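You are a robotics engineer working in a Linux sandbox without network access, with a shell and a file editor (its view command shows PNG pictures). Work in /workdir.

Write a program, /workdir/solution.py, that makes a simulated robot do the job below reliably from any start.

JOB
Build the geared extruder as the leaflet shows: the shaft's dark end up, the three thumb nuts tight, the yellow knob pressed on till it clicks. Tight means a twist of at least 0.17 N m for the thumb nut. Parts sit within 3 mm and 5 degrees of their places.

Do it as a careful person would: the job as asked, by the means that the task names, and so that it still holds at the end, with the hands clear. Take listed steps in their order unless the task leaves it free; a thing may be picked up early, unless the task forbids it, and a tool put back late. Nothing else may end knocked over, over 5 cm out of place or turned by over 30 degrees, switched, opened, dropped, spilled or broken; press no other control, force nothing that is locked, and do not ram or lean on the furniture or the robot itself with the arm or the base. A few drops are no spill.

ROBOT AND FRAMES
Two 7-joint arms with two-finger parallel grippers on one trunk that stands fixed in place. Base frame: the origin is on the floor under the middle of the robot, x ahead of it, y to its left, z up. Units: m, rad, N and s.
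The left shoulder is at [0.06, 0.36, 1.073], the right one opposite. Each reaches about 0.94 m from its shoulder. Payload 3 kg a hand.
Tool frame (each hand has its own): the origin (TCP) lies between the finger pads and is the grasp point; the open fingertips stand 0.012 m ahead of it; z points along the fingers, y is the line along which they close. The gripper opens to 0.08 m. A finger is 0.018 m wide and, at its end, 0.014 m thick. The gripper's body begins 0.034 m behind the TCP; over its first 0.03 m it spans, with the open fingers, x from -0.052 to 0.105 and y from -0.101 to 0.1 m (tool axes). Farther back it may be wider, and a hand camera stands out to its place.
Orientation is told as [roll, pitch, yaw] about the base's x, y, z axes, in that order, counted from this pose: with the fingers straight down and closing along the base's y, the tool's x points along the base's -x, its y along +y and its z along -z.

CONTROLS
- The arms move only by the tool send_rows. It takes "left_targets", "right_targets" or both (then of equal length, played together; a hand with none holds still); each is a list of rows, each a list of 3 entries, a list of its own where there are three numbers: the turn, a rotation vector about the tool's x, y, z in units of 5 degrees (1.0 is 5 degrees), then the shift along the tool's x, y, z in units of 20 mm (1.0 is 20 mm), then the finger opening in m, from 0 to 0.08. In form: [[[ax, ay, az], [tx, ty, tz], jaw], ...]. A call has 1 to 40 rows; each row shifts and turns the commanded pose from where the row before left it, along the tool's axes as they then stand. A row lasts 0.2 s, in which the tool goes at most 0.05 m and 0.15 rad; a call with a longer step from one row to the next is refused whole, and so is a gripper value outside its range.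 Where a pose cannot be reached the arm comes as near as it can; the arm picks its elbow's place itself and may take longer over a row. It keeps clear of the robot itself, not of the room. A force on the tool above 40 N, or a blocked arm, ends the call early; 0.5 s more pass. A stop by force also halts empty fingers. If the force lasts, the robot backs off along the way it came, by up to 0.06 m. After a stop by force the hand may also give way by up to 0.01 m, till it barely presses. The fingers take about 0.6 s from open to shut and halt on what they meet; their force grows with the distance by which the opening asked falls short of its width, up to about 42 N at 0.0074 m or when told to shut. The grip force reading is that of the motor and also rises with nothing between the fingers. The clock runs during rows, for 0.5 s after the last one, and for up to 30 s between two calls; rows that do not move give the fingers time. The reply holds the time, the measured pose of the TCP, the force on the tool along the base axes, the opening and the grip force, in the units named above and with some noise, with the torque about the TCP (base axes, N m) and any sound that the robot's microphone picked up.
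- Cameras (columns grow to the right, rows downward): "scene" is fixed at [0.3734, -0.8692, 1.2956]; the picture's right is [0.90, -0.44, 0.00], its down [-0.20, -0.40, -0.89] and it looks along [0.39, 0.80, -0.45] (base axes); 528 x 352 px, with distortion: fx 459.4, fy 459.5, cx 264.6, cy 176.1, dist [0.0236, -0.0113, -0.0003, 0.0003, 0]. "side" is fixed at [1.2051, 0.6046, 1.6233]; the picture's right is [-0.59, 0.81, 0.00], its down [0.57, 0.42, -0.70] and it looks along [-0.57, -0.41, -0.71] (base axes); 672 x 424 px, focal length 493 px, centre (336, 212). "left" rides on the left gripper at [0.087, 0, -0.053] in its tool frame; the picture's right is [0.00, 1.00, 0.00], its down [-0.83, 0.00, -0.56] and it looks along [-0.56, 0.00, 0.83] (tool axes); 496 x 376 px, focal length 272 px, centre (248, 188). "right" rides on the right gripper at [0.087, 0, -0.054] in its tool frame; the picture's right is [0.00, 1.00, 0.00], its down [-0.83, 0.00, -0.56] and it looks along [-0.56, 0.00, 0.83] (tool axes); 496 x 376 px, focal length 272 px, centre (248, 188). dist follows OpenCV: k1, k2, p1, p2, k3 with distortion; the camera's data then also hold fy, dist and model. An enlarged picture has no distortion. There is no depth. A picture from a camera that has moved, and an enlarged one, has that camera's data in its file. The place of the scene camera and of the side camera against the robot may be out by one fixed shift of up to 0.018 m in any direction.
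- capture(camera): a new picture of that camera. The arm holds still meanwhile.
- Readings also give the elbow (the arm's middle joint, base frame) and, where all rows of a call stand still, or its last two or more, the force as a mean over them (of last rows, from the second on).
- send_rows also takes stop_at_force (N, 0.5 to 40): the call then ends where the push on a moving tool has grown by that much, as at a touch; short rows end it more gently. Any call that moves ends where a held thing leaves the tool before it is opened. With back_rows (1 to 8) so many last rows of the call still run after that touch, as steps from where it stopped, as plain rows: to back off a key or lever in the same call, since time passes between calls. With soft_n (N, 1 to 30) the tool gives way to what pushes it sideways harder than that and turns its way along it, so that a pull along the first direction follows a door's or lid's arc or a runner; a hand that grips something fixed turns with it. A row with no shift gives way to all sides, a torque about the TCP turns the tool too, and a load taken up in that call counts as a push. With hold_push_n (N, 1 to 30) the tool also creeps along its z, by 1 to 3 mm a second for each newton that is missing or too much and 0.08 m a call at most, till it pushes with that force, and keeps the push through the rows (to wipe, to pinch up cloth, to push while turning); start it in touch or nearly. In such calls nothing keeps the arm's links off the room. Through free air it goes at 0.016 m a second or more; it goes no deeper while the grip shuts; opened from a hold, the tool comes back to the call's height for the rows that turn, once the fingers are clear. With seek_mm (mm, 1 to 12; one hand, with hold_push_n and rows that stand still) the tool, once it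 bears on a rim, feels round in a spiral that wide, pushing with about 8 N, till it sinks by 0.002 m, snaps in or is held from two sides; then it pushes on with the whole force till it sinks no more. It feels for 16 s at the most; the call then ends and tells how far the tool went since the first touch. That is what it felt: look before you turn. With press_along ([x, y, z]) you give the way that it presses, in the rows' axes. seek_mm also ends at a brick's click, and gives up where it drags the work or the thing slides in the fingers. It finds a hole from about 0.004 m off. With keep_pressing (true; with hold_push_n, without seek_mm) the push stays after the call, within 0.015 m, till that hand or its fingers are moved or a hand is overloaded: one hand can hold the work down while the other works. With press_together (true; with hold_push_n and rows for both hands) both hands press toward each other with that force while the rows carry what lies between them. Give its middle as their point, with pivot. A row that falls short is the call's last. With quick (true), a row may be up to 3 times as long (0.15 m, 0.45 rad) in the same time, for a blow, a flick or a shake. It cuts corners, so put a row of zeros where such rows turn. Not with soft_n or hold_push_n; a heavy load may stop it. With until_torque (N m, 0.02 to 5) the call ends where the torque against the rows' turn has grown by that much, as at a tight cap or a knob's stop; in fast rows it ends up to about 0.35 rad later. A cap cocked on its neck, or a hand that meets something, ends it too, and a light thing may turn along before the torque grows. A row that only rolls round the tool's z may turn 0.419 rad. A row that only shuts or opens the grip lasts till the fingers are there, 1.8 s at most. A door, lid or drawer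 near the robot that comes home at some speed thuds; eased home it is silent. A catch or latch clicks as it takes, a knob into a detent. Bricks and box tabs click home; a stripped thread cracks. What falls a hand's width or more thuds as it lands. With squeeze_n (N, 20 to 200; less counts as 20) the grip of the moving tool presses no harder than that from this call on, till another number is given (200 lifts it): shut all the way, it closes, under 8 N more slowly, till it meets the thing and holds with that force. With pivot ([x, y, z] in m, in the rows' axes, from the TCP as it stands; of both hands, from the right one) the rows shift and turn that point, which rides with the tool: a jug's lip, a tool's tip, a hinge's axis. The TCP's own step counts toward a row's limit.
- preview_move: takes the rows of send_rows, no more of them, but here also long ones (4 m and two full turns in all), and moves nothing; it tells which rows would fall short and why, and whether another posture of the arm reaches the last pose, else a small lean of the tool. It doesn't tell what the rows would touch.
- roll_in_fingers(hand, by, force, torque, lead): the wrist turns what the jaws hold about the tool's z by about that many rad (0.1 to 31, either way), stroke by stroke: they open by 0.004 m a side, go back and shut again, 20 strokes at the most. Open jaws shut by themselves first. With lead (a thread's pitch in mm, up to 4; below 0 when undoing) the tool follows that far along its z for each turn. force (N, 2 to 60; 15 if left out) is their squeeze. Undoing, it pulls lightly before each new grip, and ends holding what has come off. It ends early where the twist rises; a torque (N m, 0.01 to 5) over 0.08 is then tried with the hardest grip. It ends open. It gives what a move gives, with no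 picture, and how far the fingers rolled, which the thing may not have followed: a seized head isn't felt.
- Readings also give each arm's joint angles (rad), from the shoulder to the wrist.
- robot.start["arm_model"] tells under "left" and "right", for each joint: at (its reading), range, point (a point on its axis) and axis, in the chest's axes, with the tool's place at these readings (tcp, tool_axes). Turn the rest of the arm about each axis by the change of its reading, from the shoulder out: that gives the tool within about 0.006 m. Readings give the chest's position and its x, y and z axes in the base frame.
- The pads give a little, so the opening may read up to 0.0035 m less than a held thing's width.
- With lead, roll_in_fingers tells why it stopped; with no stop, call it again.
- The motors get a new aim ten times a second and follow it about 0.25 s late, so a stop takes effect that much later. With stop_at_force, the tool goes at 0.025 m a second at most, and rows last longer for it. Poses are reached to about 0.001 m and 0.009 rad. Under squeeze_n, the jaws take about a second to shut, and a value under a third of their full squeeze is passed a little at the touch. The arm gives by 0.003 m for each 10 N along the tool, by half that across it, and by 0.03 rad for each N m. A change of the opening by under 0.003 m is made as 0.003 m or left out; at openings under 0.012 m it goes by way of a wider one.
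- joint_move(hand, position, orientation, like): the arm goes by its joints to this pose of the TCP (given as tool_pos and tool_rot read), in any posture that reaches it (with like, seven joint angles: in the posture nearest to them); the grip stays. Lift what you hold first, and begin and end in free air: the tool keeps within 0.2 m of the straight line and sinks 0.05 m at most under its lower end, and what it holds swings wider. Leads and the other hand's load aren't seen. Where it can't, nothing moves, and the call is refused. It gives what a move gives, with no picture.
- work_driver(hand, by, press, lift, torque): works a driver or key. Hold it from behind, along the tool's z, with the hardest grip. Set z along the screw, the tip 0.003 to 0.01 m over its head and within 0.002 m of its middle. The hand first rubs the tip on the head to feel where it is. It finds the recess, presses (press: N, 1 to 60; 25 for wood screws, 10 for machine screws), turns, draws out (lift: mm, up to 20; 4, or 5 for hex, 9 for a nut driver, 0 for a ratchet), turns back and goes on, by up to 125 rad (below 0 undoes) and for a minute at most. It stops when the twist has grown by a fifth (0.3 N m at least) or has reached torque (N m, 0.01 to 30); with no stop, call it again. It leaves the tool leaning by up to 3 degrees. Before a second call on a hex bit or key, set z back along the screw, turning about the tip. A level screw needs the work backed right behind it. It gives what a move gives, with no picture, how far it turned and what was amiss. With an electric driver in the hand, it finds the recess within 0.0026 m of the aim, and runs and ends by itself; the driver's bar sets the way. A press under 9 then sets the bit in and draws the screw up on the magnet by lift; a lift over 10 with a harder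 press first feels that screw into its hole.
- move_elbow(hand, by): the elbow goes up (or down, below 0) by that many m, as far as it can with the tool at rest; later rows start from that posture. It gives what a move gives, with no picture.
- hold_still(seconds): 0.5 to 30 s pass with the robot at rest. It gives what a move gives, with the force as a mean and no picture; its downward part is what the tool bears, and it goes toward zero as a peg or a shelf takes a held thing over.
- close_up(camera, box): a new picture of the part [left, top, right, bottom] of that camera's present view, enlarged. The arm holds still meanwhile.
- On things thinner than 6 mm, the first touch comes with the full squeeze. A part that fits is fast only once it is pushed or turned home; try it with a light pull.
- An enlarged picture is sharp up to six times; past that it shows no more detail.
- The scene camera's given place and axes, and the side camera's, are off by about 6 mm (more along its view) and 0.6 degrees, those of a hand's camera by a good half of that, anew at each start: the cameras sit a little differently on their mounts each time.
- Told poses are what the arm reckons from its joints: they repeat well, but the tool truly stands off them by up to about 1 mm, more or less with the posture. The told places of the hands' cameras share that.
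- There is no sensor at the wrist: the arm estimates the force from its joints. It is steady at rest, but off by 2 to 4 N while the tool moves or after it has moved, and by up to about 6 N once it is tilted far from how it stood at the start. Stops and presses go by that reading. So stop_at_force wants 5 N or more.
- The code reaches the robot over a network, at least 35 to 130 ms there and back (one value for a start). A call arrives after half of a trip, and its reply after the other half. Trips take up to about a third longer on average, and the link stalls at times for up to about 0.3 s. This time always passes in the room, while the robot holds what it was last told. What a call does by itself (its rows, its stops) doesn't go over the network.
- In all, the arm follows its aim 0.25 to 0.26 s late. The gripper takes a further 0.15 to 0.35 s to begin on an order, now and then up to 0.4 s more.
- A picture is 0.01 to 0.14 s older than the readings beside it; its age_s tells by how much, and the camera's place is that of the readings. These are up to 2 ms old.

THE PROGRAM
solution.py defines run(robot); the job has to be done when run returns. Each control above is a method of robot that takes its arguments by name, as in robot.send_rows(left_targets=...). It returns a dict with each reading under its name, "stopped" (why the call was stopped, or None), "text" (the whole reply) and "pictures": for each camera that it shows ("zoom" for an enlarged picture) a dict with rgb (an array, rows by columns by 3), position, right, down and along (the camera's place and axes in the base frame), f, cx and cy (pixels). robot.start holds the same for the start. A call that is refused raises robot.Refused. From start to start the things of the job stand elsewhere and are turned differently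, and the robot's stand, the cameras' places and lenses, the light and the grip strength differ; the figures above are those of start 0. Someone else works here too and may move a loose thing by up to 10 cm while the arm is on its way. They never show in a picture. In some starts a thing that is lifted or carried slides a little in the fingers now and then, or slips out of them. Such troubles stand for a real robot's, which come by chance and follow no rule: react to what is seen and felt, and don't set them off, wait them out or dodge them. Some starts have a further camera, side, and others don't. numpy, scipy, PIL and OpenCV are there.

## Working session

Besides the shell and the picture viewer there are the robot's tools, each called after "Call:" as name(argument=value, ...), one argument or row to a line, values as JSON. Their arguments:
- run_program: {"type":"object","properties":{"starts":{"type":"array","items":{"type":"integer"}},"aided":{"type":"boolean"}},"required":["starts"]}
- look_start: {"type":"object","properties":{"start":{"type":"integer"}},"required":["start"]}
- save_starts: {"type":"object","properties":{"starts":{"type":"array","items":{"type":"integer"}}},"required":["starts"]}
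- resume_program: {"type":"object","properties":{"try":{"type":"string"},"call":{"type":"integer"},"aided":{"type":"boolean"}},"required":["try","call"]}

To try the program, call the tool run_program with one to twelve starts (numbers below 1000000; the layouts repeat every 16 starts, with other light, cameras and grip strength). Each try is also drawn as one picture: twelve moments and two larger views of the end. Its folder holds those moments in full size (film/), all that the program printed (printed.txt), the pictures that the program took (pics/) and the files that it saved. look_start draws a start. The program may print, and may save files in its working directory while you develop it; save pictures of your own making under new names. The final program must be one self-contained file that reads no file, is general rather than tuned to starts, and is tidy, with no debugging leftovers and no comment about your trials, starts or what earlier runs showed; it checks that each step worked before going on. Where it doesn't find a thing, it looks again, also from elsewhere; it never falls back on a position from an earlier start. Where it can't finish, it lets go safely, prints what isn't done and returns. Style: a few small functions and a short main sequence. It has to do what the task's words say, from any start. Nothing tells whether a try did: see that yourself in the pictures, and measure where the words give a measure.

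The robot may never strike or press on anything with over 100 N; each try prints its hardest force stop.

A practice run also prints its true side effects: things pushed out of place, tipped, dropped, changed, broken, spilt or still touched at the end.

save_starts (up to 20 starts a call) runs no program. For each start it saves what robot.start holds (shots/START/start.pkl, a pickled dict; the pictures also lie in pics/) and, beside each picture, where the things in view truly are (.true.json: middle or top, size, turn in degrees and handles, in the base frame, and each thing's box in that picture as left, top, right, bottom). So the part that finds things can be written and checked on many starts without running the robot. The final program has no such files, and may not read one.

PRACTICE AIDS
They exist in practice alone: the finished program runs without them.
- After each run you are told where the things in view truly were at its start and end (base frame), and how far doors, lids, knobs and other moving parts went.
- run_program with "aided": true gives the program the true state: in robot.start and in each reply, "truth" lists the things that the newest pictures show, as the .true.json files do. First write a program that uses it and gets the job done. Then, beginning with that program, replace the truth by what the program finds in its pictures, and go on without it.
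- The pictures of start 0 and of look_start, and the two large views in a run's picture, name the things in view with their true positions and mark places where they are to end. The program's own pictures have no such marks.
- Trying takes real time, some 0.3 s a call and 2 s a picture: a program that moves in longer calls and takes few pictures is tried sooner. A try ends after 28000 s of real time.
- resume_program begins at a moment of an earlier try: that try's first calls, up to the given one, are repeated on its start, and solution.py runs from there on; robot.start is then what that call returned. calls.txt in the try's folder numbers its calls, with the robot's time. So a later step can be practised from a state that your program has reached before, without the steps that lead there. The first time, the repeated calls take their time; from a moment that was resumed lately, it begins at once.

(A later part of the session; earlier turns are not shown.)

```bash
cd /workdir; python3 -c "
import pickle,json,glob
for s in range(16):
    d=pickle.load(open(f'shots/{s}/start.pkl','rb'))
    print('=====',s,d['left_tool_pos'],d['right_tool_pos'],d['chest position'],list(d['pictures']), d['pictures']['scene']['position'], d['pictures']['scene']['f'], d['pictures']['right']['f'],d['pictures']['left']['f'],d['pictures']['right']['rgb'].shape)
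    seen={}
    for f in glob.glob(f'shots/{s}/pics/*.true.json'):
        for t in json.load(open(f))['things']:
            seen[(t['name'],tuple(t['centre']))]=t
    for k in sorted(seen):
        t=seen[k]; print('  %-20s'%t['name'],t['centre'],'yaw',t['yaw'],'tilt',t['tilt'],t['foot_top_z'], t['size'] if s<3 else '')
"
```

```text
===== 0 [0.2736, 0.5823, 1.0219] [0.5425, -0.192, 1.0797] [0.0001, -0.0, 1.073] ['scene', 'right', 'left', 'side'] [ 0.3734 -0.8692  1.2956] 459.4 272.4 272.4 (376, 496, 3)
  bearing cover        [0.835, -0.224, 0.763] yaw -90.0 tilt 0 [0.759, 0.768] [0.103, 0.074, 0.009]
  brass drive roller   [0.804, 0.343, 0.754] yaw 28.0 tilt 0 [0.749, 0.76] [0.014, 0.014, 0.011]
  drive shaft          [0.745, 0.305, 0.78] yaw -90.0 tilt 0 [0.749, 0.811] [0.008, 0.008, 0.062]
  extruder base        [0.795, 0.004, 0.8] yaw -90.0 tilt 0 [0.749, 0.851] [0.106, 0.076, 0.102]
  feed knob            [0.681, -0.118, 0.751] yaw 52.0 tilt 59 [0.731, 0.771] [0.026, 0.026, 0.017]
  idler bridge         [0.811, 0.099, 0.767] yaw 77.0 tilt 0 [0.749, 0.786] [0.028, 0.08, 0.037]
  large gear           [0.815, 0.242, 0.76] yaw -76.0 tilt 7 [0.749, 0.772] [0.055, 0.055, 0.016]
  long spacer          [0.728, -0.172, 0.767] yaw -161.0 tilt 0 [0.749, 0.786] [0.014, 0.014, 0.037]
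  nylon sleeve         [0.855, 0.295, 0.759] yaw -90.0 tilt 0 [0.755, 0.763] [0.014, 0.014, 0.008]
  pinion               [0.707, 0.194, 0.758] yaw 47.0 tilt 0 [0.749, 0.767] [0.019, 0.019, 0.018]
  sealed bearing       [0.745, 0.125, 0.758] yaw -90.0 tilt 0 [0.755, 0.762] [0.022, 0.022, 0.007]
  sealed bearing       [0.745, 0.185, 0.758] yaw -90.0 tilt 0 [0.755, 0.762] [0.022, 0.022, 0.007]
  sealed bearing       [0.745, 0.245, 0.758] yaw -90.0 tilt 0 [0.755, 0.762] [0.022, 0.022, 0.007]
  thumb nut            [0.679, -0.359, 0.747] yaw -39.0 tilt 0 [0.74, 0.754] [0.024, 0.023, 0.014]
  thumb nut            [0.815, -0.346, 0.756] yaw 158.0 tilt 0 [0.749, 0.763] [0.024, 0.023, 0.014]
  thumb nut            [0.934, -0.41, 0.747] yaw -14.0 tilt 0 [0.74, 0.754] [0.024, 0.023, 0.014]
===== 1 [0.5015, 0.2495, 1.0531] [0.4995, -0.2523, 1.1195] [-0.0001, 0.0002, 1.0729] ['scene', 'right', 'left', 'side'] [ 0.4118 -0.9469  1.0679] 443.0 272.4 272.4 (376, 496, 3)
  bearing cover        [0.835, -0.324, 0.763] yaw -90.0 tilt 0 [0.759, 0.768] [0.103, 0.074, 0.009]
  brass drive roller   [0.658, 0.186, 0.746] yaw 81.0 tilt 0 [0.74, 0.751] [0.014, 0.014, 0.011]
  drive shaft          [0.745, 0.205, 0.78] yaw -90.0 tilt 0 [0.749, 0.811] [0.008, 0.008, 0.062]
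  feed knob            [0.693, -0.142, 0.757] yaw -79.0 tilt 0 [0.749, 0.766] [0.026, 0.026, 0.017]
  idler bridge         [0.668, -0.242, 0.752] yaw 0.0 tilt 50 [0.729, 0.774] [0.028, 0.08, 0.037]
  large gear           [0.845, 0.13, 0.76] yaw -141.0 tilt 7 [0.749, 0.772] [0.055, 0.055, 0.016]
  long spacer          [0.704, -0.071, 0.767] yaw 148.0 tilt 0 [0.749, 0.786] [0.014, 0.014, 0.037]
  nylon sleeve         [0.855, 0.195, 0.759] yaw -90.0 tilt 0 [0.755, 0.763] [0.014, 0.014, 0.008]
  pinion               [0.715, -0.016, 0.758] yaw -158.0 tilt 0 [0.749, 0.767] [0.019, 0.019, 0.018]
  sealed bearing       [0.745, 0.025, 0.758] yaw -90.0 tilt 0 [0.755, 0.762] [0.022, 0.022, 0.007]
  sealed bearing       [0.745, 0.085, 0.758] yaw -90.0 tilt 0 [0.755, 0.762] [0.022, 0.022, 0.007]
  sealed bearing       [0.745, 0.145, 0.758] yaw -90.0 tilt 0 [0.755, 0.762] [0.022, 0.022, 0.007]
  thumb nut            [0.656, -0.392, 0.747] yaw -95.0 tilt 0 [0.74, 0.754] [0.024, 0.023, 0.014]
  thumb nut            [0.747, -0.5, 0.747] yaw -145.0 tilt 0 [0.74, 0.754] [0.024, 0.023, 0.014]
  thumb nut            [0.918, -0.392, 0.756] yaw -128.0 tilt 0 [0.749, 0.763] [0.024, 0.023, 0.014]
===== 2 [0.6612, 0.1519, 1.0872] [0.4888, -0.3101, 1.0137] [0.0001, -0.0, 1.073] ['scene', 'right', 'left', 'side'] [-0.005  -0.6579  1.1675] 428.9 272.4 272.4 (376, 496, 3)
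  bearing cover        [0.835, -0.324, 0.763] yaw -90.0 tilt 0 [0.759, 0.768] [0.103, 0.074, 0.009]
  brass drive roller   [0.655, 0.21, 0.746] yaw -24.0 tilt 0 [0.74, 0.751] [0.014, 0.014, 0.011]
  drive shaft          [0.745, 0.205, 0.78] yaw -90.0 tilt 0 [0.749, 0.811] [0.008, 0.008, 0.062]
  extruder base        [0.795, -0.096, 0.8] yaw -90.0 tilt 0 [0.749, 0.851] [0.106, 0.076, 0.102]
  feed knob            [0.764, -0.335, 0.757] yaw -15.0 tilt 0 [0.749, 0.766] [0.026, 0.026, 0.017]
  idler bridge         [0.681, -0.28, 0.756] yaw -99.0 tilt 49 [0.728, 0.785] [0.028, 0.08, 0.037]
  large gear           [0.819, 0.072, 0.76] yaw 116.0 tilt 6 [0.748, 0.772] [0.055, 0.055, 0.016]
  long spacer          [0.7, -0.246, 0.767] yaw -114.0 tilt 0 [0.749, 0.786] [0.014, 0.014, 0.037]
  nylon sleeve         [0.855, 0.195, 0.759] yaw -90.0 tilt 0 [0.755, 0.763] [0.014, 0.014, 0.008]
  pinion               [0.702, 0.139, 0.758] yaw -37.0 tilt 0 [0.749, 0.767] [0.019, 0.019, 0.018]
  sealed bearing       [0.745, 0.025, 0.758] yaw -90.0 tilt 0 [0.755, 0.762] [0.022, 0.022, 0.007]
  sealed bearing       [0.745, 0.085, 0.758] yaw -90.0 tilt 0 [0.755, 0.762] [0.022, 0.022, 0.007]
  sealed bearing       [0.745, 0.145, 0.758] yaw -90.0 tilt 0 [0.755, 0.762] [0.022, 0.022, 0.007]
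  thumb nut            [0.731, -0.496, 0.747] yaw -137.0 tilt 0 [0.74, 0.754] [0.024, 0.023, 0.014]
  thumb nut            [0.85, -0.49, 0.747] yaw -2.0 tilt 0 [0.74, 0.754] [0.024, 0.023, 0.014]
  thumb nut            [0.895, -0.414, 0.756] yaw 14.0 tilt 0 [0.749, 0.763] [0.024, 0.023, 0.014]
===== 3 [0.5001, 0.3693, 1.0576] [0.6816, -0.1358, 1.026] [-0.0001, 0.0001, 1.0729] ['scene', 'right', 'left', 'side'] [ 0.2398 -0.6815  1.0623] 468.5 272.4 272.4 (376, 496, 3)
  bearing cover        [0.835, -0.124, 0.763] yaw -90.0 tilt 0 [0.759, 0.768] 
  brass drive roller   [0.693, 0.402, 0.754] yaw 39.0 tilt 0 [0.749, 0.76] 
  drive shaft          [0.745, 0.405, 0.78] yaw -90.0 tilt 0 [0.749, 0.811] 
  extruder base        [0.795, 0.104, 0.8] yaw -90.0 tilt 0 [0.749, 0.851] 
  feed knob            [0.709, -0.121, 0.757] yaw -71.0 tilt 0 [0.749, 0.766] 
  idler bridge         [0.687, -0.023, 0.756] yaw -53.0 tilt 49 [0.728, 0.785] 
  large gear           [0.841, 0.268, 0.757] yaw -105.0 tilt 0 [0.749, 0.765] 
  long spacer          [0.704, 0.08, 0.767] yaw -12.0 tilt 0 [0.749, 0.786] 
  nylon sleeve         [0.855, 0.395, 0.759] yaw -90.0 tilt 0 [0.755, 0.763] 
  pinion               [0.81, 0.207, 0.758] yaw -94.0 tilt 0 [0.749, 0.767] 
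  sealed bearing       [0.745, 0.225, 0.758] yaw -90.0 tilt 0 [0.755, 0.762] 
  sealed bearing       [0.745, 0.285, 0.758] yaw -90.0 tilt 0 [0.755, 0.762] 
  sealed bearing       [0.745, 0.345, 0.758] yaw -90.0 tilt 0 [0.755, 0.762] 
  thumb nut            [0.676, -0.302, 0.747] yaw 175.0 tilt 0 [0.74, 0.754] 
  thumb nut            [0.743, -0.292, 0.747] yaw 70.0 tilt 180 [0.74, 0.754] 
  thumb nut            [0.862, -0.247, 0.756] yaw -176.0 tilt 0 [0.749, 0.763] 
===== 4 [0.515, 0.169, 1.0377] [0.6024, -0.2619, 1.0891] [0.0001, -0.0001, 1.0729] ['scene', 'right', 'left', 'side'] [ 0.2507 -0.821   1.1921] 450.3 272.4 272.4 (376, 496, 3)
  bearing cover        [0.835, -0.324, 0.763] yaw -90.0 tilt 0 [0.759, 0.768] 
  brass drive roller   [0.801, 0.264, 0.746] yaw -123.0 tilt 0 [0.74, 0.751] 
  drive shaft          [0.745, 0.205, 0.78] yaw -90.0 tilt 0 [0.749, 0.811] 
  extruder base        [0.795, -0.096, 0.8] yaw -90.0 tilt 0 [0.749, 0.851] 
  feed knob            [0.699, -0.323, 0.757] yaw 57.0 tilt 0 [0.749, 0.766] 
  idler bridge         [0.785, -0.22, 0.767] yaw -90.0 tilt 0 [0.749, 0.786] 
  large gear           [0.68, 0.02, 0.755] yaw 19.0 tilt 14 [0.738, 0.771] 
  long spacer          [0.704, -0.197, 0.767] yaw -159.0 tilt 0 [0.749, 0.786] 
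  nylon sleeve         [0.855, 0.195, 0.759] yaw -90.0 tilt 0 [0.755, 0.763] 
  pinion               [0.693, -0.143, 0.758] yaw -84.0 tilt 0 [0.749, 0.767] 
  sealed bearing       [0.745, 0.025, 0.758] yaw -90.0 tilt 0 [0.755, 0.762] 
  sealed bearing       [0.745, 0.085, 0.758] yaw -90.0 tilt 0 [0.755, 0.762] 
  sealed bearing       [0.745, 0.145, 0.758] yaw -90.0 tilt 0 [0.755, 0.762] 
  thumb nut            [0.711, -0.505, 0.747] yaw -22.0 tilt 0 [0.74, 0.754] 
  thumb nut            [0.745, -0.428, 0.756] yaw -174.0 tilt 0 [0.749, 0.763] 
  thumb nut            [0.763, -0.386, 0.756] yaw -123.0 tilt 0 [0.749, 0.763] 
===== 5 [0.5179, 0.2474, 1.0679] [0.5536, -0.2383, 1.0139] [0.0001, 0.0, 1.0731] ['scene', 'right', 'left', 'side'] [0.1355 0.6213 1.2565] 468.5 272.4 272.4 (376, 496, 3)
  bearing cover        [0.835, -0.224, 0.763] yaw -90.0 tilt 0 [0.759, 0.768] 
  brass drive roller   [0.631, 0.354, 0.746] yaw 149.0 tilt 0 [0.74, 0.751] 
  drive shaft          [0.745, 0.305, 0.78] yaw -90.0 tilt 0 [0.749, 0.811] 
  extruder base        [0.795, 0.004, 0.8] yaw -90.0 tilt 0 [0.749, 0.851] 
  feed knob            [0.75, -0.223, 0.757] yaw -177.0 tilt 0 [0.749, 0.766] 
  idler bridge         [0.694, 0.009, 0.756] yaw -84.0 tilt 49 [0.728, 0.785] 
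  large gear           [0.82, 0.21, 0.763] yaw -90.0 tilt 0 [0.755, 0.771] 
  long spacer          [0.792, -0.123, 0.767] yaw -28.0 tilt 0 [0.749, 0.786] 
  nylon sleeve         [0.855, 0.295, 0.759] yaw -90.0 tilt 0 [0.755, 0.763] 
  pinion               [0.661, -0.081, 0.749] yaw -96.0 tilt 104 [0.736, 0.762] 
  sealed bearing       [0.745, 0.125, 0.758] yaw -90.0 tilt 0 [0.755, 0.762] 
  sealed bearing       [0.745, 0.185, 0.758] yaw -90.0 tilt 0 [0.755, 0.762] 
  sealed bearing       [0.745, 0.245, 0.758] yaw -90.0 tilt 0 [0.755, 0.762] 
  thumb nut            [0.706, -0.276, 0.756] yaw -5.0 tilt 0 [0.749, 0.763] 
  thumb nut            [0.773, -0.399, 0.747] yaw 153.0 tilt 0 [0.74, 0.754] 
  thumb nut            [0.895, -0.365, 0.749] yaw 153.0 tilt 41 [0.734, 0.765] 
===== 6 [0.6022, 0.3438, 1.0849] [0.5611, -0.1629, 1.0769] [0.0001, -0.0002, 1.0729] ['scene', 'right', 'left', 'side'] [ 0.5288 -0.8128  1.0756] 413.7 272.4 272.4 (376, 496, 3)
  bearing cover        [0.835, -0.224, 0.763] yaw -90.0 tilt 0 [0.759, 0.768] 
  brass drive roller   [0.756, 0.278, 0.754] yaw -79.0 tilt 0 [0.749, 0.76] 
  drive shaft          [0.745, 0.305, 0.78] yaw -90.0 tilt 0 [0.749, 0.811] 
  extruder base        [0.795, 0.004, 0.8] yaw -90.0 tilt 0 [0.749, 0.851] 
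  feed knob            [0.697, -0.176, 0.757] yaw -156.0 tilt 0 [0.749, 0.766] 
  idler bridge         [0.669, 0.023, 0.754] yaw 19.0 tilt 74 [0.735, 0.772] 
  large gear           [0.85, 0.241, 0.757] yaw -172.0 tilt 0 [0.749, 0.765] 
  long spacer          [0.662, -0.197, 0.746] yaw 97.0 tilt 90 [0.737, 0.756] 
  nylon sleeve         [0.855, 0.295, 0.759] yaw -90.0 tilt 0 [0.755, 0.763] 
  pinion               [0.698, 0.111, 0.758] yaw 34.0 tilt 0 [0.749, 0.767] 
  sealed bearing       [0.745, 0.125, 0.758] yaw -90.0 tilt 0 [0.755, 0.762] 
  sealed bearing       [0.745, 0.185, 0.758] yaw -90.0 tilt 0 [0.755, 0.762] 
  sealed bearing       [0.745, 0.245, 0.758] yaw -90.0 tilt 0 [0.755, 0.762] 
  thumb nut            [0.682, -0.293, 0.751] yaw 64.0 tilt 58 [0.733, 0.768] 
  thumb nut            [0.743, -0.362, 0.751] yaw 55.0 tilt 62 [0.735, 0.768] 
  thumb nut            [0.765, -0.297, 0.756] yaw 87.0 tilt 0 [0.749, 0.763] 
===== 7 [0.533, 0.2377, 1.0987] [0.5128, -0.2026, 1.1047] [0.0001, 0.0001, 1.0731] ['scene', 'right', 'left', 'side'] [ 0.1464 -0.6877  1.114 ] 442.3 272.4 272.4 (376, 496, 3)
  bearing cover        [0.835, -0.224, 0.763] yaw -90.0 tilt 0 [0.759, 0.768] 
  brass drive roller   [0.658, 0.276, 0.746] yaw -65.0 tilt 0 [0.74, 0.751] 
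  drive shaft          [0.745, 0.305, 0.78] yaw -90.0 tilt 0 [0.749, 0.811] 
  feed knob            [0.795, -0.134, 0.757] yaw 124.0 tilt 0 [0.749, 0.766] 
  idler bridge         [0.699, -0.248, 0.767] yaw -6.0 tilt 0 [0.749, 0.786] 
  large gear           [0.82, 0.21, 0.763] yaw -90.0 tilt 0 [0.755, 0.771] 
  long spacer          [0.718, 0.089, 0.767] yaw -95.0 tilt 0 [0.749, 0.786] 
  nylon sleeve         [0.855, 0.295, 0.759] yaw -90.0 tilt 0 [0.755, 0.763] 
  pinion               [0.702, -0.047, 0.758] yaw 72.0 tilt 0 [0.749, 0.767] 
  sealed bearing       [0.745, 0.125, 0.758] yaw -90.0 tilt 0 [0.755, 0.762] 
  sealed bearing       [0.745, 0.185, 0.758] yaw -90.0 tilt 0 [0.755, 0.762] 
  sealed bearing       [0.745, 0.245, 0.758] yaw -90.0 tilt 0 [0.755, 0.762] 
  thumb nut            [0.662, -0.396, 0.747] yaw 5.0 tilt 0 [0.74, 0.754] 
  thumb nut            [0.709, -0.35, 0.756] yaw -168.0 tilt 0 [0.749, 0.763] 
  thumb nut            [0.914, -0.315, 0.756] yaw -174.0 tilt 0 [0.749, 0.763] 
===== 8 [0.5967, 0.1754, 1.0474] [0.606, -0.2454, 1.0248] [-0.0, -0.0, 1.0728] ['scene', 'right', 'left', 'side'] [ 0.433  -0.9162  1.1779] 418.5 272.4 272.4 (376, 496, 3)
  bearing cover        [0.835, -0.324, 0.763] yaw -90.0 tilt 0 [0.759, 0.768] 
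  brass drive roller   [0.661, 0.215, 0.745] yaw 50.0 tilt 180 [0.74, 0.751] 
  drive shaft          [0.745, 0.205, 0.78] yaw -90.0 tilt 0 [0.749, 0.811] 
  extruder base        [0.795, -0.096, 0.8] yaw -90.0 tilt 0 [0.749, 0.851] 
  feed knob            [0.699, -0.335, 0.757] yaw -25.0 tilt 0 [0.749, 0.766] 
  idler bridge         [0.785, -0.22, 0.767] yaw -90.0 tilt 0 [0.749, 0.786] 
  large gear           [0.82, 0.11, 0.763] yaw -90.0 tilt 0 [0.755, 0.771] 
  long spacer          [0.724, -0.062, 0.767] yaw -96.0 tilt 0 [0.749, 0.786] 
  nylon sleeve         [0.855, 0.195, 0.759] yaw -90.0 tilt 0 [0.755, 0.763] 
  pinion               [0.765, -0.013, 0.758] yaw -134.0 tilt 0 [0.749, 0.767] 
  sealed bearing       [0.745, 0.025, 0.758] yaw -90.0 tilt 0 [0.755, 0.762] 
  sealed bearing       [0.745, 0.085, 0.758] yaw -90.0 tilt 0 [0.755, 0.762] 
  sealed bearing       [0.745, 0.145, 0.758] yaw -90.0 tilt 0 [0.755, 0.762] 
  thumb nut            [0.653, -0.434, 0.747] yaw -63.0 tilt 0 [0.74, 0.754] 
  thumb nut            [0.693, -0.382, 0.756] yaw -107.0 tilt 0 [0.749, 0.763] 
  thumb nut            [0.781, -0.49, 0.747] yaw 74.0 tilt 0 [0.74, 0.754] 
===== 9 [0.4485, 0.2583, 1.0185] [0.5523, -0.1807, 1.0336] [0.0, -0.0, 1.0732] ['scene', 'right', 'left', 'side'] [0.1077 0.5839 1.1223] 468.5 272.4 272.4 (376, 496, 3)
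  bearing cover        [0.835, -0.224, 0.763] yaw -90.0 tilt 0 [0.759, 0.768] 
  brass drive roller   [0.759, 0.332, 0.754] yaw 18.0 tilt 0 [0.749, 0.76] 
  drive shaft          [0.745, 0.305, 0.78] yaw -90.0 tilt 0 [0.749, 0.811] 
  extruder base        [0.795, 0.004, 0.8] yaw -90.0 tilt 0 [0.749, 0.851] 
  feed knob            [0.733, -0.25, 0.757] yaw -135.0 tilt 0 [0.749, 0.766] 
  idler bridge         [0.745, -0.134, 0.767] yaw -104.0 tilt 0 [0.749, 0.786] 
  large gear           [0.82, 0.21, 0.763] yaw -90.0 tilt 0 [0.755, 0.771] 
  long spacer          [0.745, -0.19, 0.767] yaw -90.0 tilt 0 [0.749, 0.786] 
  nylon sleeve         [0.855, 0.295, 0.759] yaw -90.0 tilt 0 [0.755, 0.763] 
  pinion               [0.717, 0.064, 0.758] yaw 44.0 tilt 0 [0.749, 0.767] 
  sealed bearing       [0.745, 0.125, 0.758] yaw -90.0 tilt 0 [0.755, 0.762] 
  sealed bearing       [0.745, 0.185, 0.758] yaw -90.0 tilt 0 [0.755, 0.762] 
  sealed bearing       [0.745, 0.245, 0.758] yaw -90.0 tilt 0 [0.755, 0.762] 
  thumb nut            [0.753, -0.364, 0.749] yaw -179.0 tilt 16 [0.739, 0.759] 
  thumb nut            [0.881, -0.387, 0.747] yaw -109.0 tilt 0 [0.74, 0.754] 
  thumb nut            [0.935, -0.301, 0.747] yaw -86.0 tilt 0 [0.74, 0.754] 
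===== 10 [0.5583, 0.1921, 1.1184] [0.5505, -0.296, 1.1079] [-0.0, 0.0001, 1.0731] ['scene', 'right', 'left', 'side'] [0.2225 0.5444 1.2838] 464.6 272.4 272.4 (376, 496, 3)
  bearing cover        [0.835, -0.274, 0.763] yaw -90.0 tilt 0 [0.759, 0.768] 
  brass drive roller   [0.706, 0.258, 0.754] yaw -112.0 tilt 0 [0.749, 0.76] 
  drive shaft          [0.745, 0.255, 0.78] yaw -90.0 tilt 0 [0.749, 0.811] 
  feed knob            [0.77, -0.302, 0.757] yaw -93.0 tilt 0 [0.749, 0.766] 
  idler bridge         [0.692, -0.164, 0.767] yaw -8.0 tilt 0 [0.749, 0.786] 
  large gear           [0.695, -0.046, 0.757] yaw 84.0 tilt 0 [0.749, 0.765] 
  long spacer          [0.774, -0.243, 0.767] yaw 71.0 tilt 0 [0.749, 0.786] 
  nylon sleeve         [0.855, 0.245, 0.759] yaw -90.0 tilt 0 [0.755, 0.763] 
  pinion               [0.8, 0.142, 0.758] yaw 72.0 tilt 0 [0.749, 0.767] 
  sealed bearing       [0.745, 0.075, 0.758] yaw -90.0 tilt 0 [0.755, 0.762] 
  sealed bearing       [0.745, 0.135, 0.758] yaw -90.0 tilt 0 [0.755, 0.762] 
  sealed bearing       [0.745, 0.195, 0.758] yaw -90.0 tilt 0 [0.755, 0.762] 
  thumb nut            [0.725, -0.356, 0.756] yaw 118.0 tilt 0 [0.749, 0.763] 
  thumb nut            [0.793, -0.437, 0.747] yaw -127.0 tilt 0 [0.74, 0.754] 
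  thumb nut            [0.866, -0.413, 0.749] yaw -102.0 tilt 16 [0.738, 0.759] 
===== 11 [0.6451, 0.1849, 1.0654] [0.6193, -0.2806, 1.1029] [-0.0002, -0.0, 1.073] ['scene', 'right', 'left', 'side'] [0.2333 0.5494 1.2253] 468.5 272.4 272.4 (376, 496, 3)
  bearing cover        [0.835, -0.274, 0.763] yaw -90.0 tilt 0 [0.759, 0.768] 
  brass drive roller   [0.792, 0.205, 0.754] yaw -109.0 tilt 0 [0.749, 0.76] 
  drive shaft          [0.745, 0.255, 0.78] yaw -90.0 tilt 0 [0.749, 0.811] 
  extruder base        [0.795, -0.046, 0.8] yaw -90.0 tilt 0 [0.749, 0.851] 
  feed knob            [0.741, -0.289, 0.757] yaw 64.0 tilt 0 [0.749, 0.766] 
  idler bridge         [0.676, -0.017, 0.756] yaw 86.0 tilt 49 [0.728, 0.785] 
  large gear           [0.846, 0.088, 0.757] yaw -67.0 tilt 0 [0.749, 0.765] 
  long spacer          [0.696, -0.307, 0.767] yaw 68.0 tilt 0 [0.749, 0.786] 
  nylon sleeve         [0.855, 0.245, 0.759] yaw -90.0 tilt 0 [0.755, 0.763] 
  pinion               [0.66, -0.092, 0.749] yaw -52.0 tilt 105 [0.735, 0.763] 
  sealed bearing       [0.745, 0.075, 0.758] yaw -90.0 tilt 0 [0.755, 0.762] 
  sealed bearing       [0.745, 0.135, 0.758] yaw -90.0 tilt 0 [0.755, 0.762] 
  sealed bearing       [0.745, 0.195, 0.758] yaw -90.0 tilt 0 [0.755, 0.762] 
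  thumb nut            [0.695, -0.361, 0.756] yaw -63.0 tilt 0 [0.749, 0.763] 
  thumb nut            [0.746, -0.367, 0.756] yaw 81.0 tilt 0 [0.749, 0.763] 
  thumb nut            [0.793, -0.443, 0.747] yaw -132.0 tilt 0 [0.74, 0.754] 
===== 12 [0.5814, 0.2601, 1.0247] [0.6062, -0.2501, 1.0302] [0.0001, 0.0, 1.0731] ['scene', 'right', 'left', 'side'] [0.1598 0.55   1.1446] 468.5 272.4 272.4 (376, 496, 3)
  bearing cover        [0.835, -0.224, 0.763] yaw -90.0 tilt 0 [0.759, 0.768] 
  brass drive roller   [0.8, 0.331, 0.754] yaw -120.0 tilt 0 [0.749, 0.76] 
  drive shaft          [0.745, 0.305, 0.78] yaw -90.0 tilt 0 [0.749, 0.811] 
  extruder base        [0.795, 0.004, 0.8] yaw -90.0 tilt 0 [0.749, 0.851] 
  feed knob            [0.712, -0.149, 0.757] yaw 75.0 tilt 0 [0.749, 0.766] 
  idler bridge         [0.74, -0.244, 0.767] yaw 93.0 tilt 0 [0.749, 0.786] 
  large gear           [0.696, 0.004, 0.757] yaw -76.0 tilt 0 [0.749, 0.765] 
  long spacer          [0.825, -0.127, 0.767] yaw -108.0 tilt 0 [0.749, 0.786] 
  nylon sleeve         [0.855, 0.295, 0.759] yaw -90.0 tilt 0 [0.755, 0.763] 
  pinion               [0.663, 0.157, 0.749] yaw 86.0 tilt 103 [0.733, 0.764] 
  sealed bearing       [0.745, 0.125, 0.758] yaw -90.0 tilt 0 [0.755, 0.762] 
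  sealed bearing       [0.745, 0.185, 0.758] yaw -90.0 tilt 0 [0.755, 0.762] 
  sealed bearing       [0.745, 0.245, 0.758] yaw -90.0 tilt 0 [0.755, 0.762] 
  thumb nut            [0.668, -0.293, 0.747] yaw -149.0 tilt 0 [0.74, 0.754] 
  thumb nut            [0.845, -0.393, 0.747] yaw 61.0 tilt 0 [0.74, 0.754] 
  thumb nut            [0.91, -0.28, 0.756] yaw 51.0 tilt 0 [0.749, 0.763] 
===== 13 [0.5091, 0.2629, 1.0714] [0.5939, -0.1304, 1.0223] [0.0, 0.0, 1.0731] ['scene', 'right', 'left', 'side'] [ 0.1939 -0.6844  1.1693] 460.7 272.4 272.4 (376, 496, 3)
  bearing cover        [0.835, -0.174, 0.763] yaw -90.0 tilt 0 [0.759, 0.768] 
  brass drive roller   [0.656, 0.308, 0.746] yaw -36.0 tilt 0 [0.74, 0.751] 
  drive shaft          [0.745, 0.355, 0.78] yaw -90.0 tilt 0 [0.749, 0.811] 
  extruder base        [0.795, 0.054, 0.8] yaw -90.0 tilt 0 [0.749, 0.851] 
  feed knob            [0.704, -0.21, 0.757] yaw 12.0 tilt 0 [0.749, 0.766] 
  idler bridge         [0.698, -0.033, 0.767] yaw -170.0 tilt 0 [0.749, 0.786] 
  large gear           [0.825, 0.22, 0.757] yaw -166.0 tilt 0 [0.749, 0.765] 
  long spacer          [0.701, -0.149, 0.767] yaw -69.0 tilt 0 [0.749, 0.786] 
  nylon sleeve         [0.855, 0.345, 0.759] yaw -90.0 tilt 0 [0.755, 0.763] 
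  pinion               [0.658, 0.04, 0.749] yaw -114.0 tilt 106 [0.734, 0.764] 
  sealed bearing       [0.745, 0.175, 0.758] yaw -90.0 tilt 0 [0.755, 0.762] 
  sealed bearing       [0.745, 0.235, 0.758] yaw -90.0 tilt 0 [0.755, 0.762] 
  sealed bearing       [0.745, 0.295, 0.758] yaw -90.0 tilt 0 [0.755, 0.762] 
  thumb nut            [0.763, -0.258, 0.756] yaw -160.0 tilt 0 [0.749, 0.763] 
  thumb nut            [0.923, -0.318, 0.75] yaw 11.0 tilt 47 [0.737, 0.763] 
  thumb nut            [0.929, -0.255, 0.749] yaw -30.0 tilt 17 [0.737, 0.76] 
===== 14 [0.567, 0.2995, 1.0708] [0.6404, -0.2599, 1.1092] [-0.0001, -0.0, 1.0733] ['scene', 'right', 'left', 'side'] [ 0.7061 -0.8687  1.1091] 418.3 272.4 272.4 (376, 496, 3)
  bearing cover        [0.835, -0.224, 0.763] yaw -90.0 tilt 0 [0.759, 0.768] 
  brass drive roller   [0.855, 0.396, 0.746] yaw -30.0 tilt 0 [0.74, 0.751] 
  drive shaft          [0.745, 0.305, 0.78] yaw -90.0 tilt 0 [0.749, 0.811] 
  feed knob            [0.673, -0.069, 0.751] yaw 165.0 tilt 54 [0.732, 0.77] 
  idler bridge         [0.785, -0.12, 0.767] yaw -90.0 tilt 0 [0.749, 0.786] 
  large gear           [0.807, 0.172, 0.757] yaw -172.0 tilt 0 [0.749, 0.765] 
  long spacer          [0.762, -0.165, 0.767] yaw -30.0 tilt 0 [0.749, 0.786] 
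  nylon sleeve         [0.855, 0.295, 0.759] yaw -90.0 tilt 0 [0.755, 0.763] 
  pinion               [0.692, 0.01, 0.758] yaw -38.0 tilt 0 [0.749, 0.767] 
  sealed bearing       [0.745, 0.125, 0.758] yaw -90.0 tilt 0 [0.755, 0.762] 
  sealed bearing       [0.745, 0.185, 0.758] yaw -90.0 tilt 0 [0.755, 0.762] 
  sealed bearing       [0.745, 0.245, 0.758] yaw -90.0 tilt 0 [0.755, 0.762] 
  thumb nut            [0.656, -0.293, 0.747] yaw -118.0 tilt 0 [0.74, 0.754] 
  thumb nut            [0.707, -0.351, 0.756] yaw 162.0 tilt 0 [0.749, 0.763] 
  thumb nut            [0.927, -0.378, 0.747] yaw -26.0 tilt 0 [0.74, 0.754] 
===== 15 [0.5301, 0.163, 1.0287] [0.5282, -0.1953, 1.0957] [-0.0001, -0.0, 1.0729] ['scene', 'right', 'left', 'side'] [ 0.1721 -0.7482  1.1259] 435.8 272.4 272.4 (376, 496, 3)
  bearing cover        [0.835, -0.324, 0.763] yaw -90.0 tilt 0 [0.759, 0.768] 
  brass drive roller   [0.759, 0.313, 0.746] yaw 65.0 tilt 0 [0.74, 0.751] 
  drive shaft          [0.745, 0.205, 0.78] yaw -90.0 tilt 0 [0.749, 0.811] 
  extruder base        [0.795, -0.096, 0.8] yaw -90.0 tilt 0 [0.749, 0.851] 
  feed knob            [0.754, -0.282, 0.758] yaw 55.0 tilt 7 [0.748, 0.769] 
  idler bridge         [0.698, -0.338, 0.767] yaw 10.0 tilt 0 [0.749, 0.786] 
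  large gear           [0.691, -0.114, 0.757] yaw -29.0 tilt 0 [0.749, 0.765] 
  long spacer          [0.67, -0.215, 0.746] yaw 94.0 tilt 90 [0.737, 0.756] 
  nylon sleeve         [0.855, 0.195, 0.759] yaw -90.0 tilt 0 [0.755, 0.763] 
  pinion               [0.694, 0.008, 0.758] yaw -115.0 tilt 0 [0.749, 0.767] 
  sealed bearing       [0.745, 0.025, 0.758] yaw -90.0 tilt 0 [0.755, 0.762] 
  sealed bearing       [0.745, 0.085, 0.758] yaw -90.0 tilt 0 [0.755, 0.762] 
  sealed bearing       [0.745, 0.145, 0.758] yaw -90.0 tilt 0 [0.755, 0.762] 
  thumb nut            [0.656, -0.441, 0.747] yaw -114.0 tilt 0 [0.74, 0.754] 
  thumb nut            [0.703, -0.464, 0.749] yaw 85.0 tilt 16 [0.738, 0.759] 
  thumb nut            [0.795, -0.447, 0.756] yaw 178.0 tilt 0 [0.749, 0.763] 
```

```bash
cd /workdir; mkdir -p dev; cat > solution.py <<'EOF'
import numpy as np, os, sys, time
from scipy.spatial.transform import Rotation as Rot
R0=np.diag([-1.,1.,-1.])
def run(robot):
    print(os.getcwd(), os.listdir('.'), sys.version, __file__ if '__file__' in globals() else None)
    print([a for a in dir(robot) if not a.startswith('_')])
    r=robot.close_up(camera='scene',box=[270,40,440,200])
    print(r['text'], {k:(v.shape if hasattr(v,'shape') and k=='rgb' else v) for k,v in r['pictures']['zoom'].items()})
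    r=robot.joint_move(hand='right',position=[0.78,-0.05,1.0],orientation=[0,-0.5,0])
    print(r['text'])
    r=robot.capture(camera='right')
    print(r['text'], list(r['pictures']))
    for b in ([100,0,400,200],[100,100,400,300],[100,176,400,376]):
        r=robot.close_up(camera='right',box=b)
        print(r['text'], {k:(v.shape if hasattr(v,'shape') and k=='rgb' else v) for k,v in r['pictures']['zoom'].items()})
    r=robot.send_rows(right_targets=[[[0,0,0],[0,0,-1],0.08]])
    print(r['text'], list(r['pictures']), list(r))
EOF
```

```text
(no output)
```

Call:
run_program(
  starts=[0],
  aided=true,
)

```text
start 0: the program ran to its end; ended at 3 s after 7 calls; force stops 0; side effects: none; picture: runs/002_start0/film.png
truly, at the start (base frame, m): sealed bearing middle [0.745, 0.125, 0.758], turned -90.0 degrees; sealed bearing middle [0.745, 0.185, 0.758], turned -90.0 degrees; sealed bearing middle [0.745, 0.245, 0.758], turned -90.0 degrees; drive shaft middle [0.745, 0.305, 0.78], turned -90.0 degrees; large gear middle [0.815, 0.242, 0.76], turned -76.0 degrees; pinion middle [0.707, 0.194, 0.758], turned 47.0 degrees; brass drive roller middle [0.804, 0.343, 0.754], turned 28.0 degrees; nylon sleeve middle [0.855, 0.295, 0.759], turned -90.0 degrees; idler bridge middle [0.811, 0.099, 0.767], turned 77.0 degrees; long spacer middle [0.728, -0.172, 0.767], turned -161.0 degrees; bearing cover middle [0.835, -0.224, 0.763], turned -90.0 degrees; thumb nut middle [0.679, -0.359, 0.747], turned -39.0 degrees; thumb nut middle [0.815, -0.346, 0.756], turned 158.0 degrees; thumb nut middle [0.934, -0.41, 0.747], turned -14.0 degrees; feed knob middle [0.681, -0.118, 0.751], turned 52.0 degrees; extruder base middle [0.795, 0.004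, 0.8], turned -90.0 degrees
truly, at the end (base frame, m): sealed bearing middle [0.745, 0.125, 0.758], turned -90.0 degrees; sealed bearing middle [0.745, 0.185, 0.758], turned -90.0 degrees; sealed bearing middle [0.745, 0.245, 0.758], turned -90.0 degrees; drive shaft middle [0.745, 0.305, 0.78], turned -90.0 degrees; large gear middle [0.815, 0.242, 0.76], turned -76.0 degrees; pinion middle [0.707, 0.194, 0.758], turned 47.0 degrees; brass drive roller middle [0.804, 0.343, 0.754], turned 28.0 degrees; nylon sleeve middle [0.855, 0.295, 0.759], turned -90.0 degrees; idler bridge middle [0.811, 0.099, 0.767], turned 77.0 degrees; long spacer middle [0.728, -0.172, 0.767], turned -161.0 degrees; bearing cover middle [0.835, -0.224, 0.763], turned -90.0 degrees; thumb nut middle [0.679, -0.359, 0.747], turned -39.0 degrees; thumb nut middle [0.815, -0.346, 0.756], turned 158.0 degrees; thumb nut middle [0.934, -0.41, 0.747], turned -14.0 degrees; feed knob middle [0.681, -0.118, 0.751], turned 52.0 degrees; extruder base middle [0.795, 0.004, 0.8], turned -90.0 degrees
ol_rot: [0.0, -0.496, 0.002]
right_force: [-0.1, 0.9, 0.8]
right_wrist_torque: [0.0, -0.2, -0.24]
right_width: 0.08
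right_grasp_force: 0.0
right_joint angles: [0.517, 0.609, -0.112, 1.532, -0.264, 0.565, 0.628]
right_elbow: [0.2799, -0.245, 1.2852]
chest position: [0.0001, 0.0001, 1.073]
chest axes: [[1.0, 0.0002, 0.0001], [-0.0002, 1.0, 0.0], [-0.0001, 0.0, 1.0]]
taken ['right']
1.65 times; it has an f, cx and cy of its own {'position': array([ 0.678 , -0.0507,  1.0051]), 'right': array([-3.5e-03,  1.0e+00, -6.0e-04]), 'down': array([0.4589, 0.0021, 0.8885]), 'along': array([ 0.8884,  0.0028, -0.4589]), 'f': 450.4, 'cx': 244.7, 'cy': 310.8, 'age_s': 0.035, 'rgb': (376, 496, 3)}
1.65 times; it has an f, cx and cy of its own {'position': array([ 0.678 , -0.0507,  1.0051]), 'right': array([-3.6e-03,  1.0e+00, -5.0e-04]), 'down': array([0.4587, 0.002 , 0.8887]), 'along': array([ 0.8885,  0.003 , -0.4587]), 'f': 450.4, 'cx': 244.7, 'cy': 168.2, 'age_s': 0.052, 'rgb': (376, 496, 3)}
1.65 times; it has an f, cx and cy of its own {'position': array([ 0.6779, -0.0508,  1.0051]), 'right': array([-3.7e-03,  1.0e+00, -4.0e-04]), 'down': array([0.4584, 0.002 , 0.8888]), 'along': array([ 0.8887,  0.0031, -0.4584]), 'f': 450.4, 'cx': 244.7, 'cy': 65.2, 'age_s': 0.035, 'rgb': (376, 496, 3)}
time_s: 2.9
left_tool_pos: [0.2738, 0.5824, 1.0218]
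left_tool_rot: [0.002, 0.002, 0.0]
left_force: [-0.1, -0.3, 0.7]
left_wrist_torque: [-0.03, -0.03, -0.06]
left_width: 0.08
left_grasp_force: 0.0
left_joint angles: [-0.806, -0.728, 0.002, 2.861, -0.002, 1.009, -0.805]
left_elbow: [-0.0433, 0.253, 1.3639]
right_tool_pos: [0.7703, -0.0504, 1.017]
right_tool_rot: [-0.002, -0.496, 0.003]
right_force: [0.3, 0.9, 0.6]
right_wrist_torque: [0.01, -0.15, -0.23]
right_width: 0.08
right_grasp_force: 0.2
right_joint angles: [0.525, 0.559, -0.113, 1.571, -0.267, 0.579, 0.632]
right_elbow: [0.27, -0.2489, 1.2979]
right joints allow a turn about the tool's z of: [2.094, -4.538]
chest position: [0.0003, -0.0, 1.073]
chest axes: [[1.0, 0.0, -0.0002], [0.0, 1.0, 0.0], [0.0002, 0.0, 1.0]] [] ['stopped', 'text', 'time_s', 'left_tool_pos', 'left_tool_rot', 'left_force', 'left_wrist_torque', 'left_width', 'left_grasp_force', 'left_joint angles', 'left_elbow', 'right_tool_pos', 'right_tool_rot', 'right_force', 'right_wrist_torque', 'right_width', 'right_grasp_force', 'right_joint angles', 'right_elbow', "right joints allow a turn about the tool's z of", 'chest position', 'chest axes', 'truth', 'pictures']
```

```bash
cd /workdir; ls -R runs/002_start0; head -30 runs/002_start0/printed.txt; cat runs/002_start0/calls.txt
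```

```text
runs/002_start0:
calls.txt
film
film.png
pics
printed.txt
solution.py

runs/002_start0/film:
00_0s.png
01_0s.png
02_0s.png
03_0s.png
04_0s.png
05_0s.png
06_3s.png
07_3s.png
08_3s.png
09_3s.png
10_3s.png
11_3s.png

runs/002_start0/pics:
000_left.json
000_left.png
000_right.json
000_right.png
000_scene.json
000_scene.png
000_side.json
000_side.png
001_zoom.json
001_zoom.png
003_right.json
003_right.png
004_zoom.json
004_zoom.png
005_zoom.json
005_zoom.png
006_zoom.json
006_zoom.png
/workdir/runs/002_start0 ['.link', 'solution.py', 'printed.txt', 'pics'] 3.13.15 (main, Aug  5 2026, 12:25:43) [GCC 15.3.0] solution.py
['Refused', 'start']
2.22 times; it has an f, cx and cy of its own {'position': array([ 0.3734, -0.8692,  1.2956]), 'right': array([ 0.8983, -0.4394,  0.    ]), 'down': array([-0.1962, -0.4012, -0.8947]), 'along': array([ 0.3931,  0.8038, -0.4466]), 'f': 1019.4, 'cx': 64.1, 'cy': 301.1, 'age_s': 0.056, 'rgb': (354, 528, 3)}
time_s: 2.0
left_tool_pos: [0.2734, 0.5825, 1.0219]
left_tool_rot: [0.002, 0.0, 0.002]
left_force: [-0.5, 0.2, 0.4]
left_wrist_torque: [0.0, -0.09, 0.0]
left_width: 0.08
left_grasp_force: 0.1
left_joint angles: [-0.806, -0.728, 0.002, 2.861, -0.002, 1.009, -0.805]
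left_elbow: [-0.0433, 0.253, 1.3639]
right_tool_pos: [0.7801, -0.0495, 1.0006]
right_tool_rot: [0.0, -0.496, 0.002]
right_force: [-0.1, 0.9, 0.8]
right_wrist_torque: [0.0, -0.2, -0.24]
right_width: 0.08
right_grasp_force: 0.0
right_joint angles: [0.517, 0.609, -0.112, 1.532, -0.264, 0.565, 0.628]
right_elbow: [0.2799, -0.245, 1.2852]
chest position: [0.0001, 0.0001, 1.073]
chest axes: [[1.0, 0.0002, 0.0001], [-0.0002, 1.0, 0.0], [-0.0001, 0.0, 1.0]]
taken ['right']
1.65 times; it has an f, cx and cy of its own {'position': array([ 0.678 , -0.0507,  1.0051]), 'right': array([-3.5e-03,  1.0e+00, -6.0e-04]), 'down': array([0.4589, 0.0021, 0.8885]), 'along': array([ 0.8884,  0.0028, -0.4589]), 'f': 450.4, 'cx': 244.7, 'cy': 310.8, 'age_s': 0.035, 'rgb': (376, 496, 3)}
1.65 times; it has an f, cx and cy of its own {'position': array([ 0.678 , -0.0507,  1.0051]), 'right': array([-3.6e-03,  1.0e+00, -5.0e-04]), 'down': array([0.4587, 0.002 , 0.8887]), 'along': array([ 0.8885,  0.003 , -0.4587]), 'f': 450.4, 'cx': 244.7, 'cy': 168.2, 'age_s': 0.052, 'rgb': (376, 496, 3)}
1.65 times; it has an f, cx and cy of its own {'position': array([ 0.6779, -0.0508,  1.0051]), 'right': array([-3.7e-03,  1.0e+00, -4.0e-04]), 'down': array([0.4584, 0.002 , 0.8888]), 'along': array([ 0.8887,  0.0031, -0.4584]), 'f': 450.4, 'cx': 244.7, 'cy': 65.2, 'age_s': 0.035, 'rgb': (376, 496, 3)}
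time_s: 2.9
left_tool_pos: [0.2738, 0.5824, 1.0218]
left_tool_rot: [0.002, 0.002, 0.0]
left_force: [-0.1, -0.3, 0.7]
1 0.1 s close_up
2 2.0 s joint_move
3 2.0 s capture
4 2.1 s close_up
5 2.1 s close_up
6 2.2 s close_up
7 2.9 s send_rows
```

View /workdir/runs/002_start0/film.png

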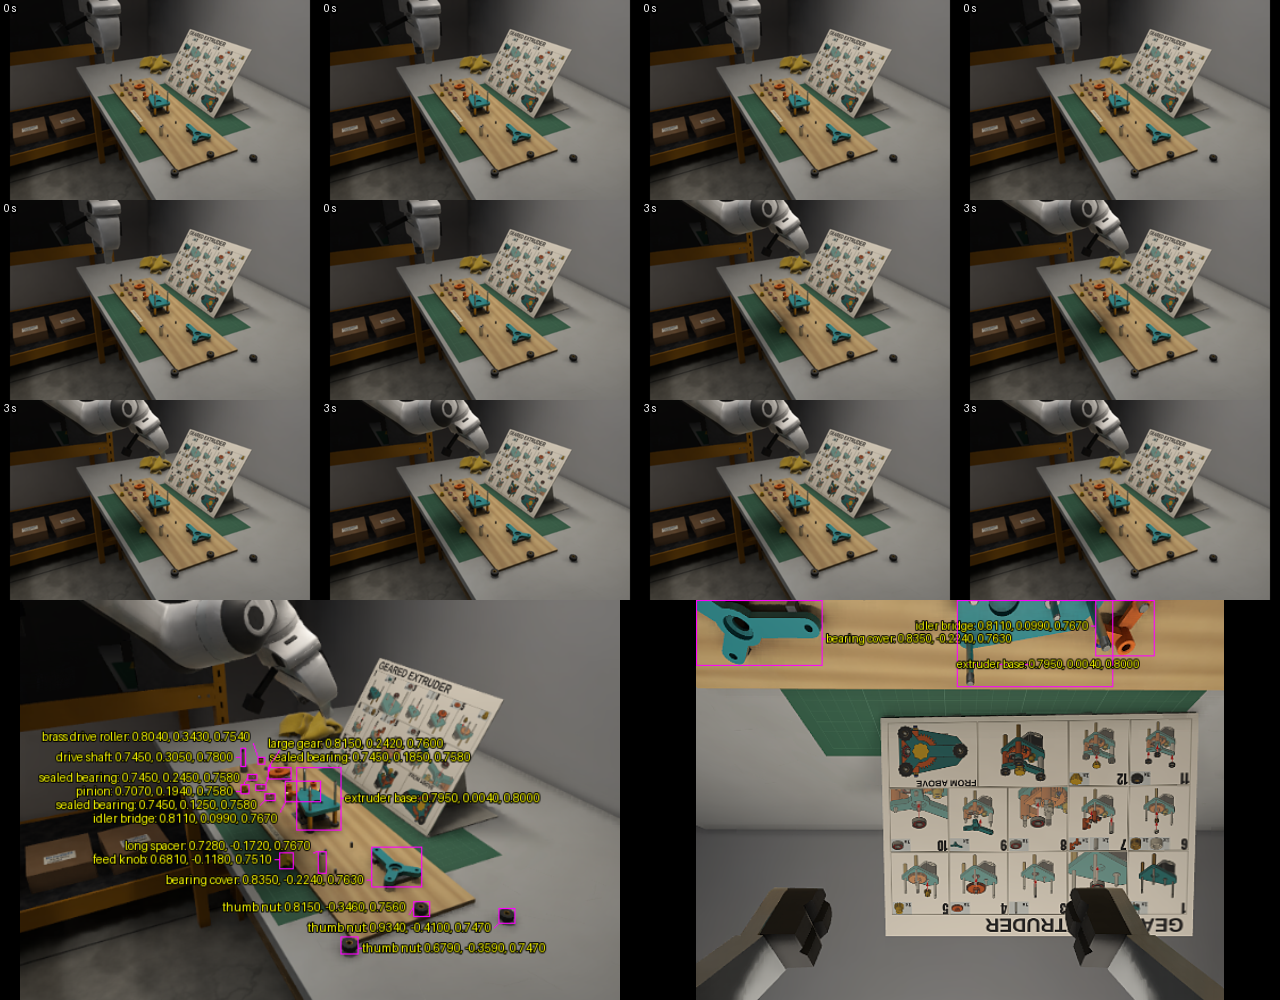

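```bash
cd /workdir; cat > solution.py <<'EOF'
import numpy as np, os, sys, time
from PIL import Image
def run(robot):
    try: print(os.listdir('/workdir/dev'))
    except Exception as e: print(e)
    r=robot.joint_move(hand='right',position=[0.80,0.0,1.06],orientation=[0,-0.5,0])
    r=robot.capture(camera='right')
    Image.fromarray(r['pictures']['right']['rgb']).save('full.png')
    k=0
    for y in range(70,300,57):
        for x in range(80,400,76):
            r=robot.close_up(camera='right',box=[x,y,x+83,y+63])
            Image.fromarray(r['pictures']['zoom']['rgb']).save(f'z_{x}_{y}.png')
EOF
```

```text
(no output)
```

Call:
run_program(
  starts=[0],
  aided=true,
)

```text
start 0: the program ran to its end; ended at 7 s after 27 calls; force stops 0; side effects: none; picture: runs/003_start0/film.png
truly, at the start (base frame, m): sealed bearing middle [0.745, 0.125, 0.758], turned -90.0 degrees; sealed bearing middle [0.745, 0.185, 0.758], turned -90.0 degrees; sealed bearing middle [0.745, 0.245, 0.758], turned -90.0 degrees; drive shaft middle [0.745, 0.305, 0.78], turned -90.0 degrees; large gear middle [0.815, 0.242, 0.76], turned -76.0 degrees; pinion middle [0.707, 0.194, 0.758], turned 47.0 degrees; brass drive roller middle [0.804, 0.343, 0.754], turned 28.0 degrees; nylon sleeve middle [0.855, 0.295, 0.759], turned -90.0 degrees; idler bridge middle [0.811, 0.099, 0.767], turned 77.0 degrees; long spacer middle [0.728, -0.172, 0.767], turned -161.0 degrees; bearing cover middle [0.835, -0.224, 0.763], turned -90.0 degrees; thumb nut middle [0.679, -0.359, 0.747], turned -39.0 degrees; thumb nut middle [0.815, -0.346, 0.756], turned 158.0 degrees; thumb nut middle [0.934, -0.41, 0.747], turned -14.0 degrees; feed knob middle [0.681, -0.118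, 0.751], turned 52.0 degrees; extruder base middle [0.795, 0.004, 0.8], turned -90.0 degrees
truly, at the end (base frame, m): sealed bearing middle [0.745, 0.125, 0.758], turned -90.0 degrees; sealed bearing middle [0.745, 0.185, 0.758], turned -90.0 degrees; sealed bearing middle [0.745, 0.245, 0.758], turned -90.0 degrees; drive shaft middle [0.745, 0.305, 0.78], turned -90.0 degrees; large gear middle [0.815, 0.242, 0.76], turned -76.0 degrees; pinion middle [0.707, 0.194, 0.758], turned 47.0 degrees; brass drive roller middle [0.804, 0.343, 0.754], turned 28.0 degrees; nylon sleeve middle [0.855, 0.295, 0.759], turned -90.0 degrees; idler bridge middle [0.811, 0.099, 0.767], turned 77.0 degrees; long spacer middle [0.728, -0.172, 0.767], turned -161.0 degrees; bearing cover middle [0.835, -0.224, 0.763], turned -90.0 degrees; thumb nut middle [0.679, -0.359, 0.747], turned -39.0 degrees; thumb nut middle [0.815, -0.346, 0.756], turned 158.0 degrees; thumb nut middle [0.934, -0.41, 0.747], turned -14.0 degrees; feed knob middle [0.681, -0.118, 0.751], turned 52.0 degrees; extruder base middle [0.795, 0.004, 0.8], turned -90.0 degrees
[]
```

```bash
cd /workdir/runs/003_start0; python3 -c "
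from PIL import Image
import numpy as np
W=Image.new('RGB',(456*5+50,342*5+50))
for j,y in enumerate(range(70,300,57)):
    for i,x in enumerate(range(80,400,76)):
        W.paste(Image.open(f'z_{x}_{y}.png'),(i*454,j*341))
W=W.rotate(180); W.save('/workdir/pics/leaflet.png'); print(W.size)
"
```

```text
(2330, 1760)
```

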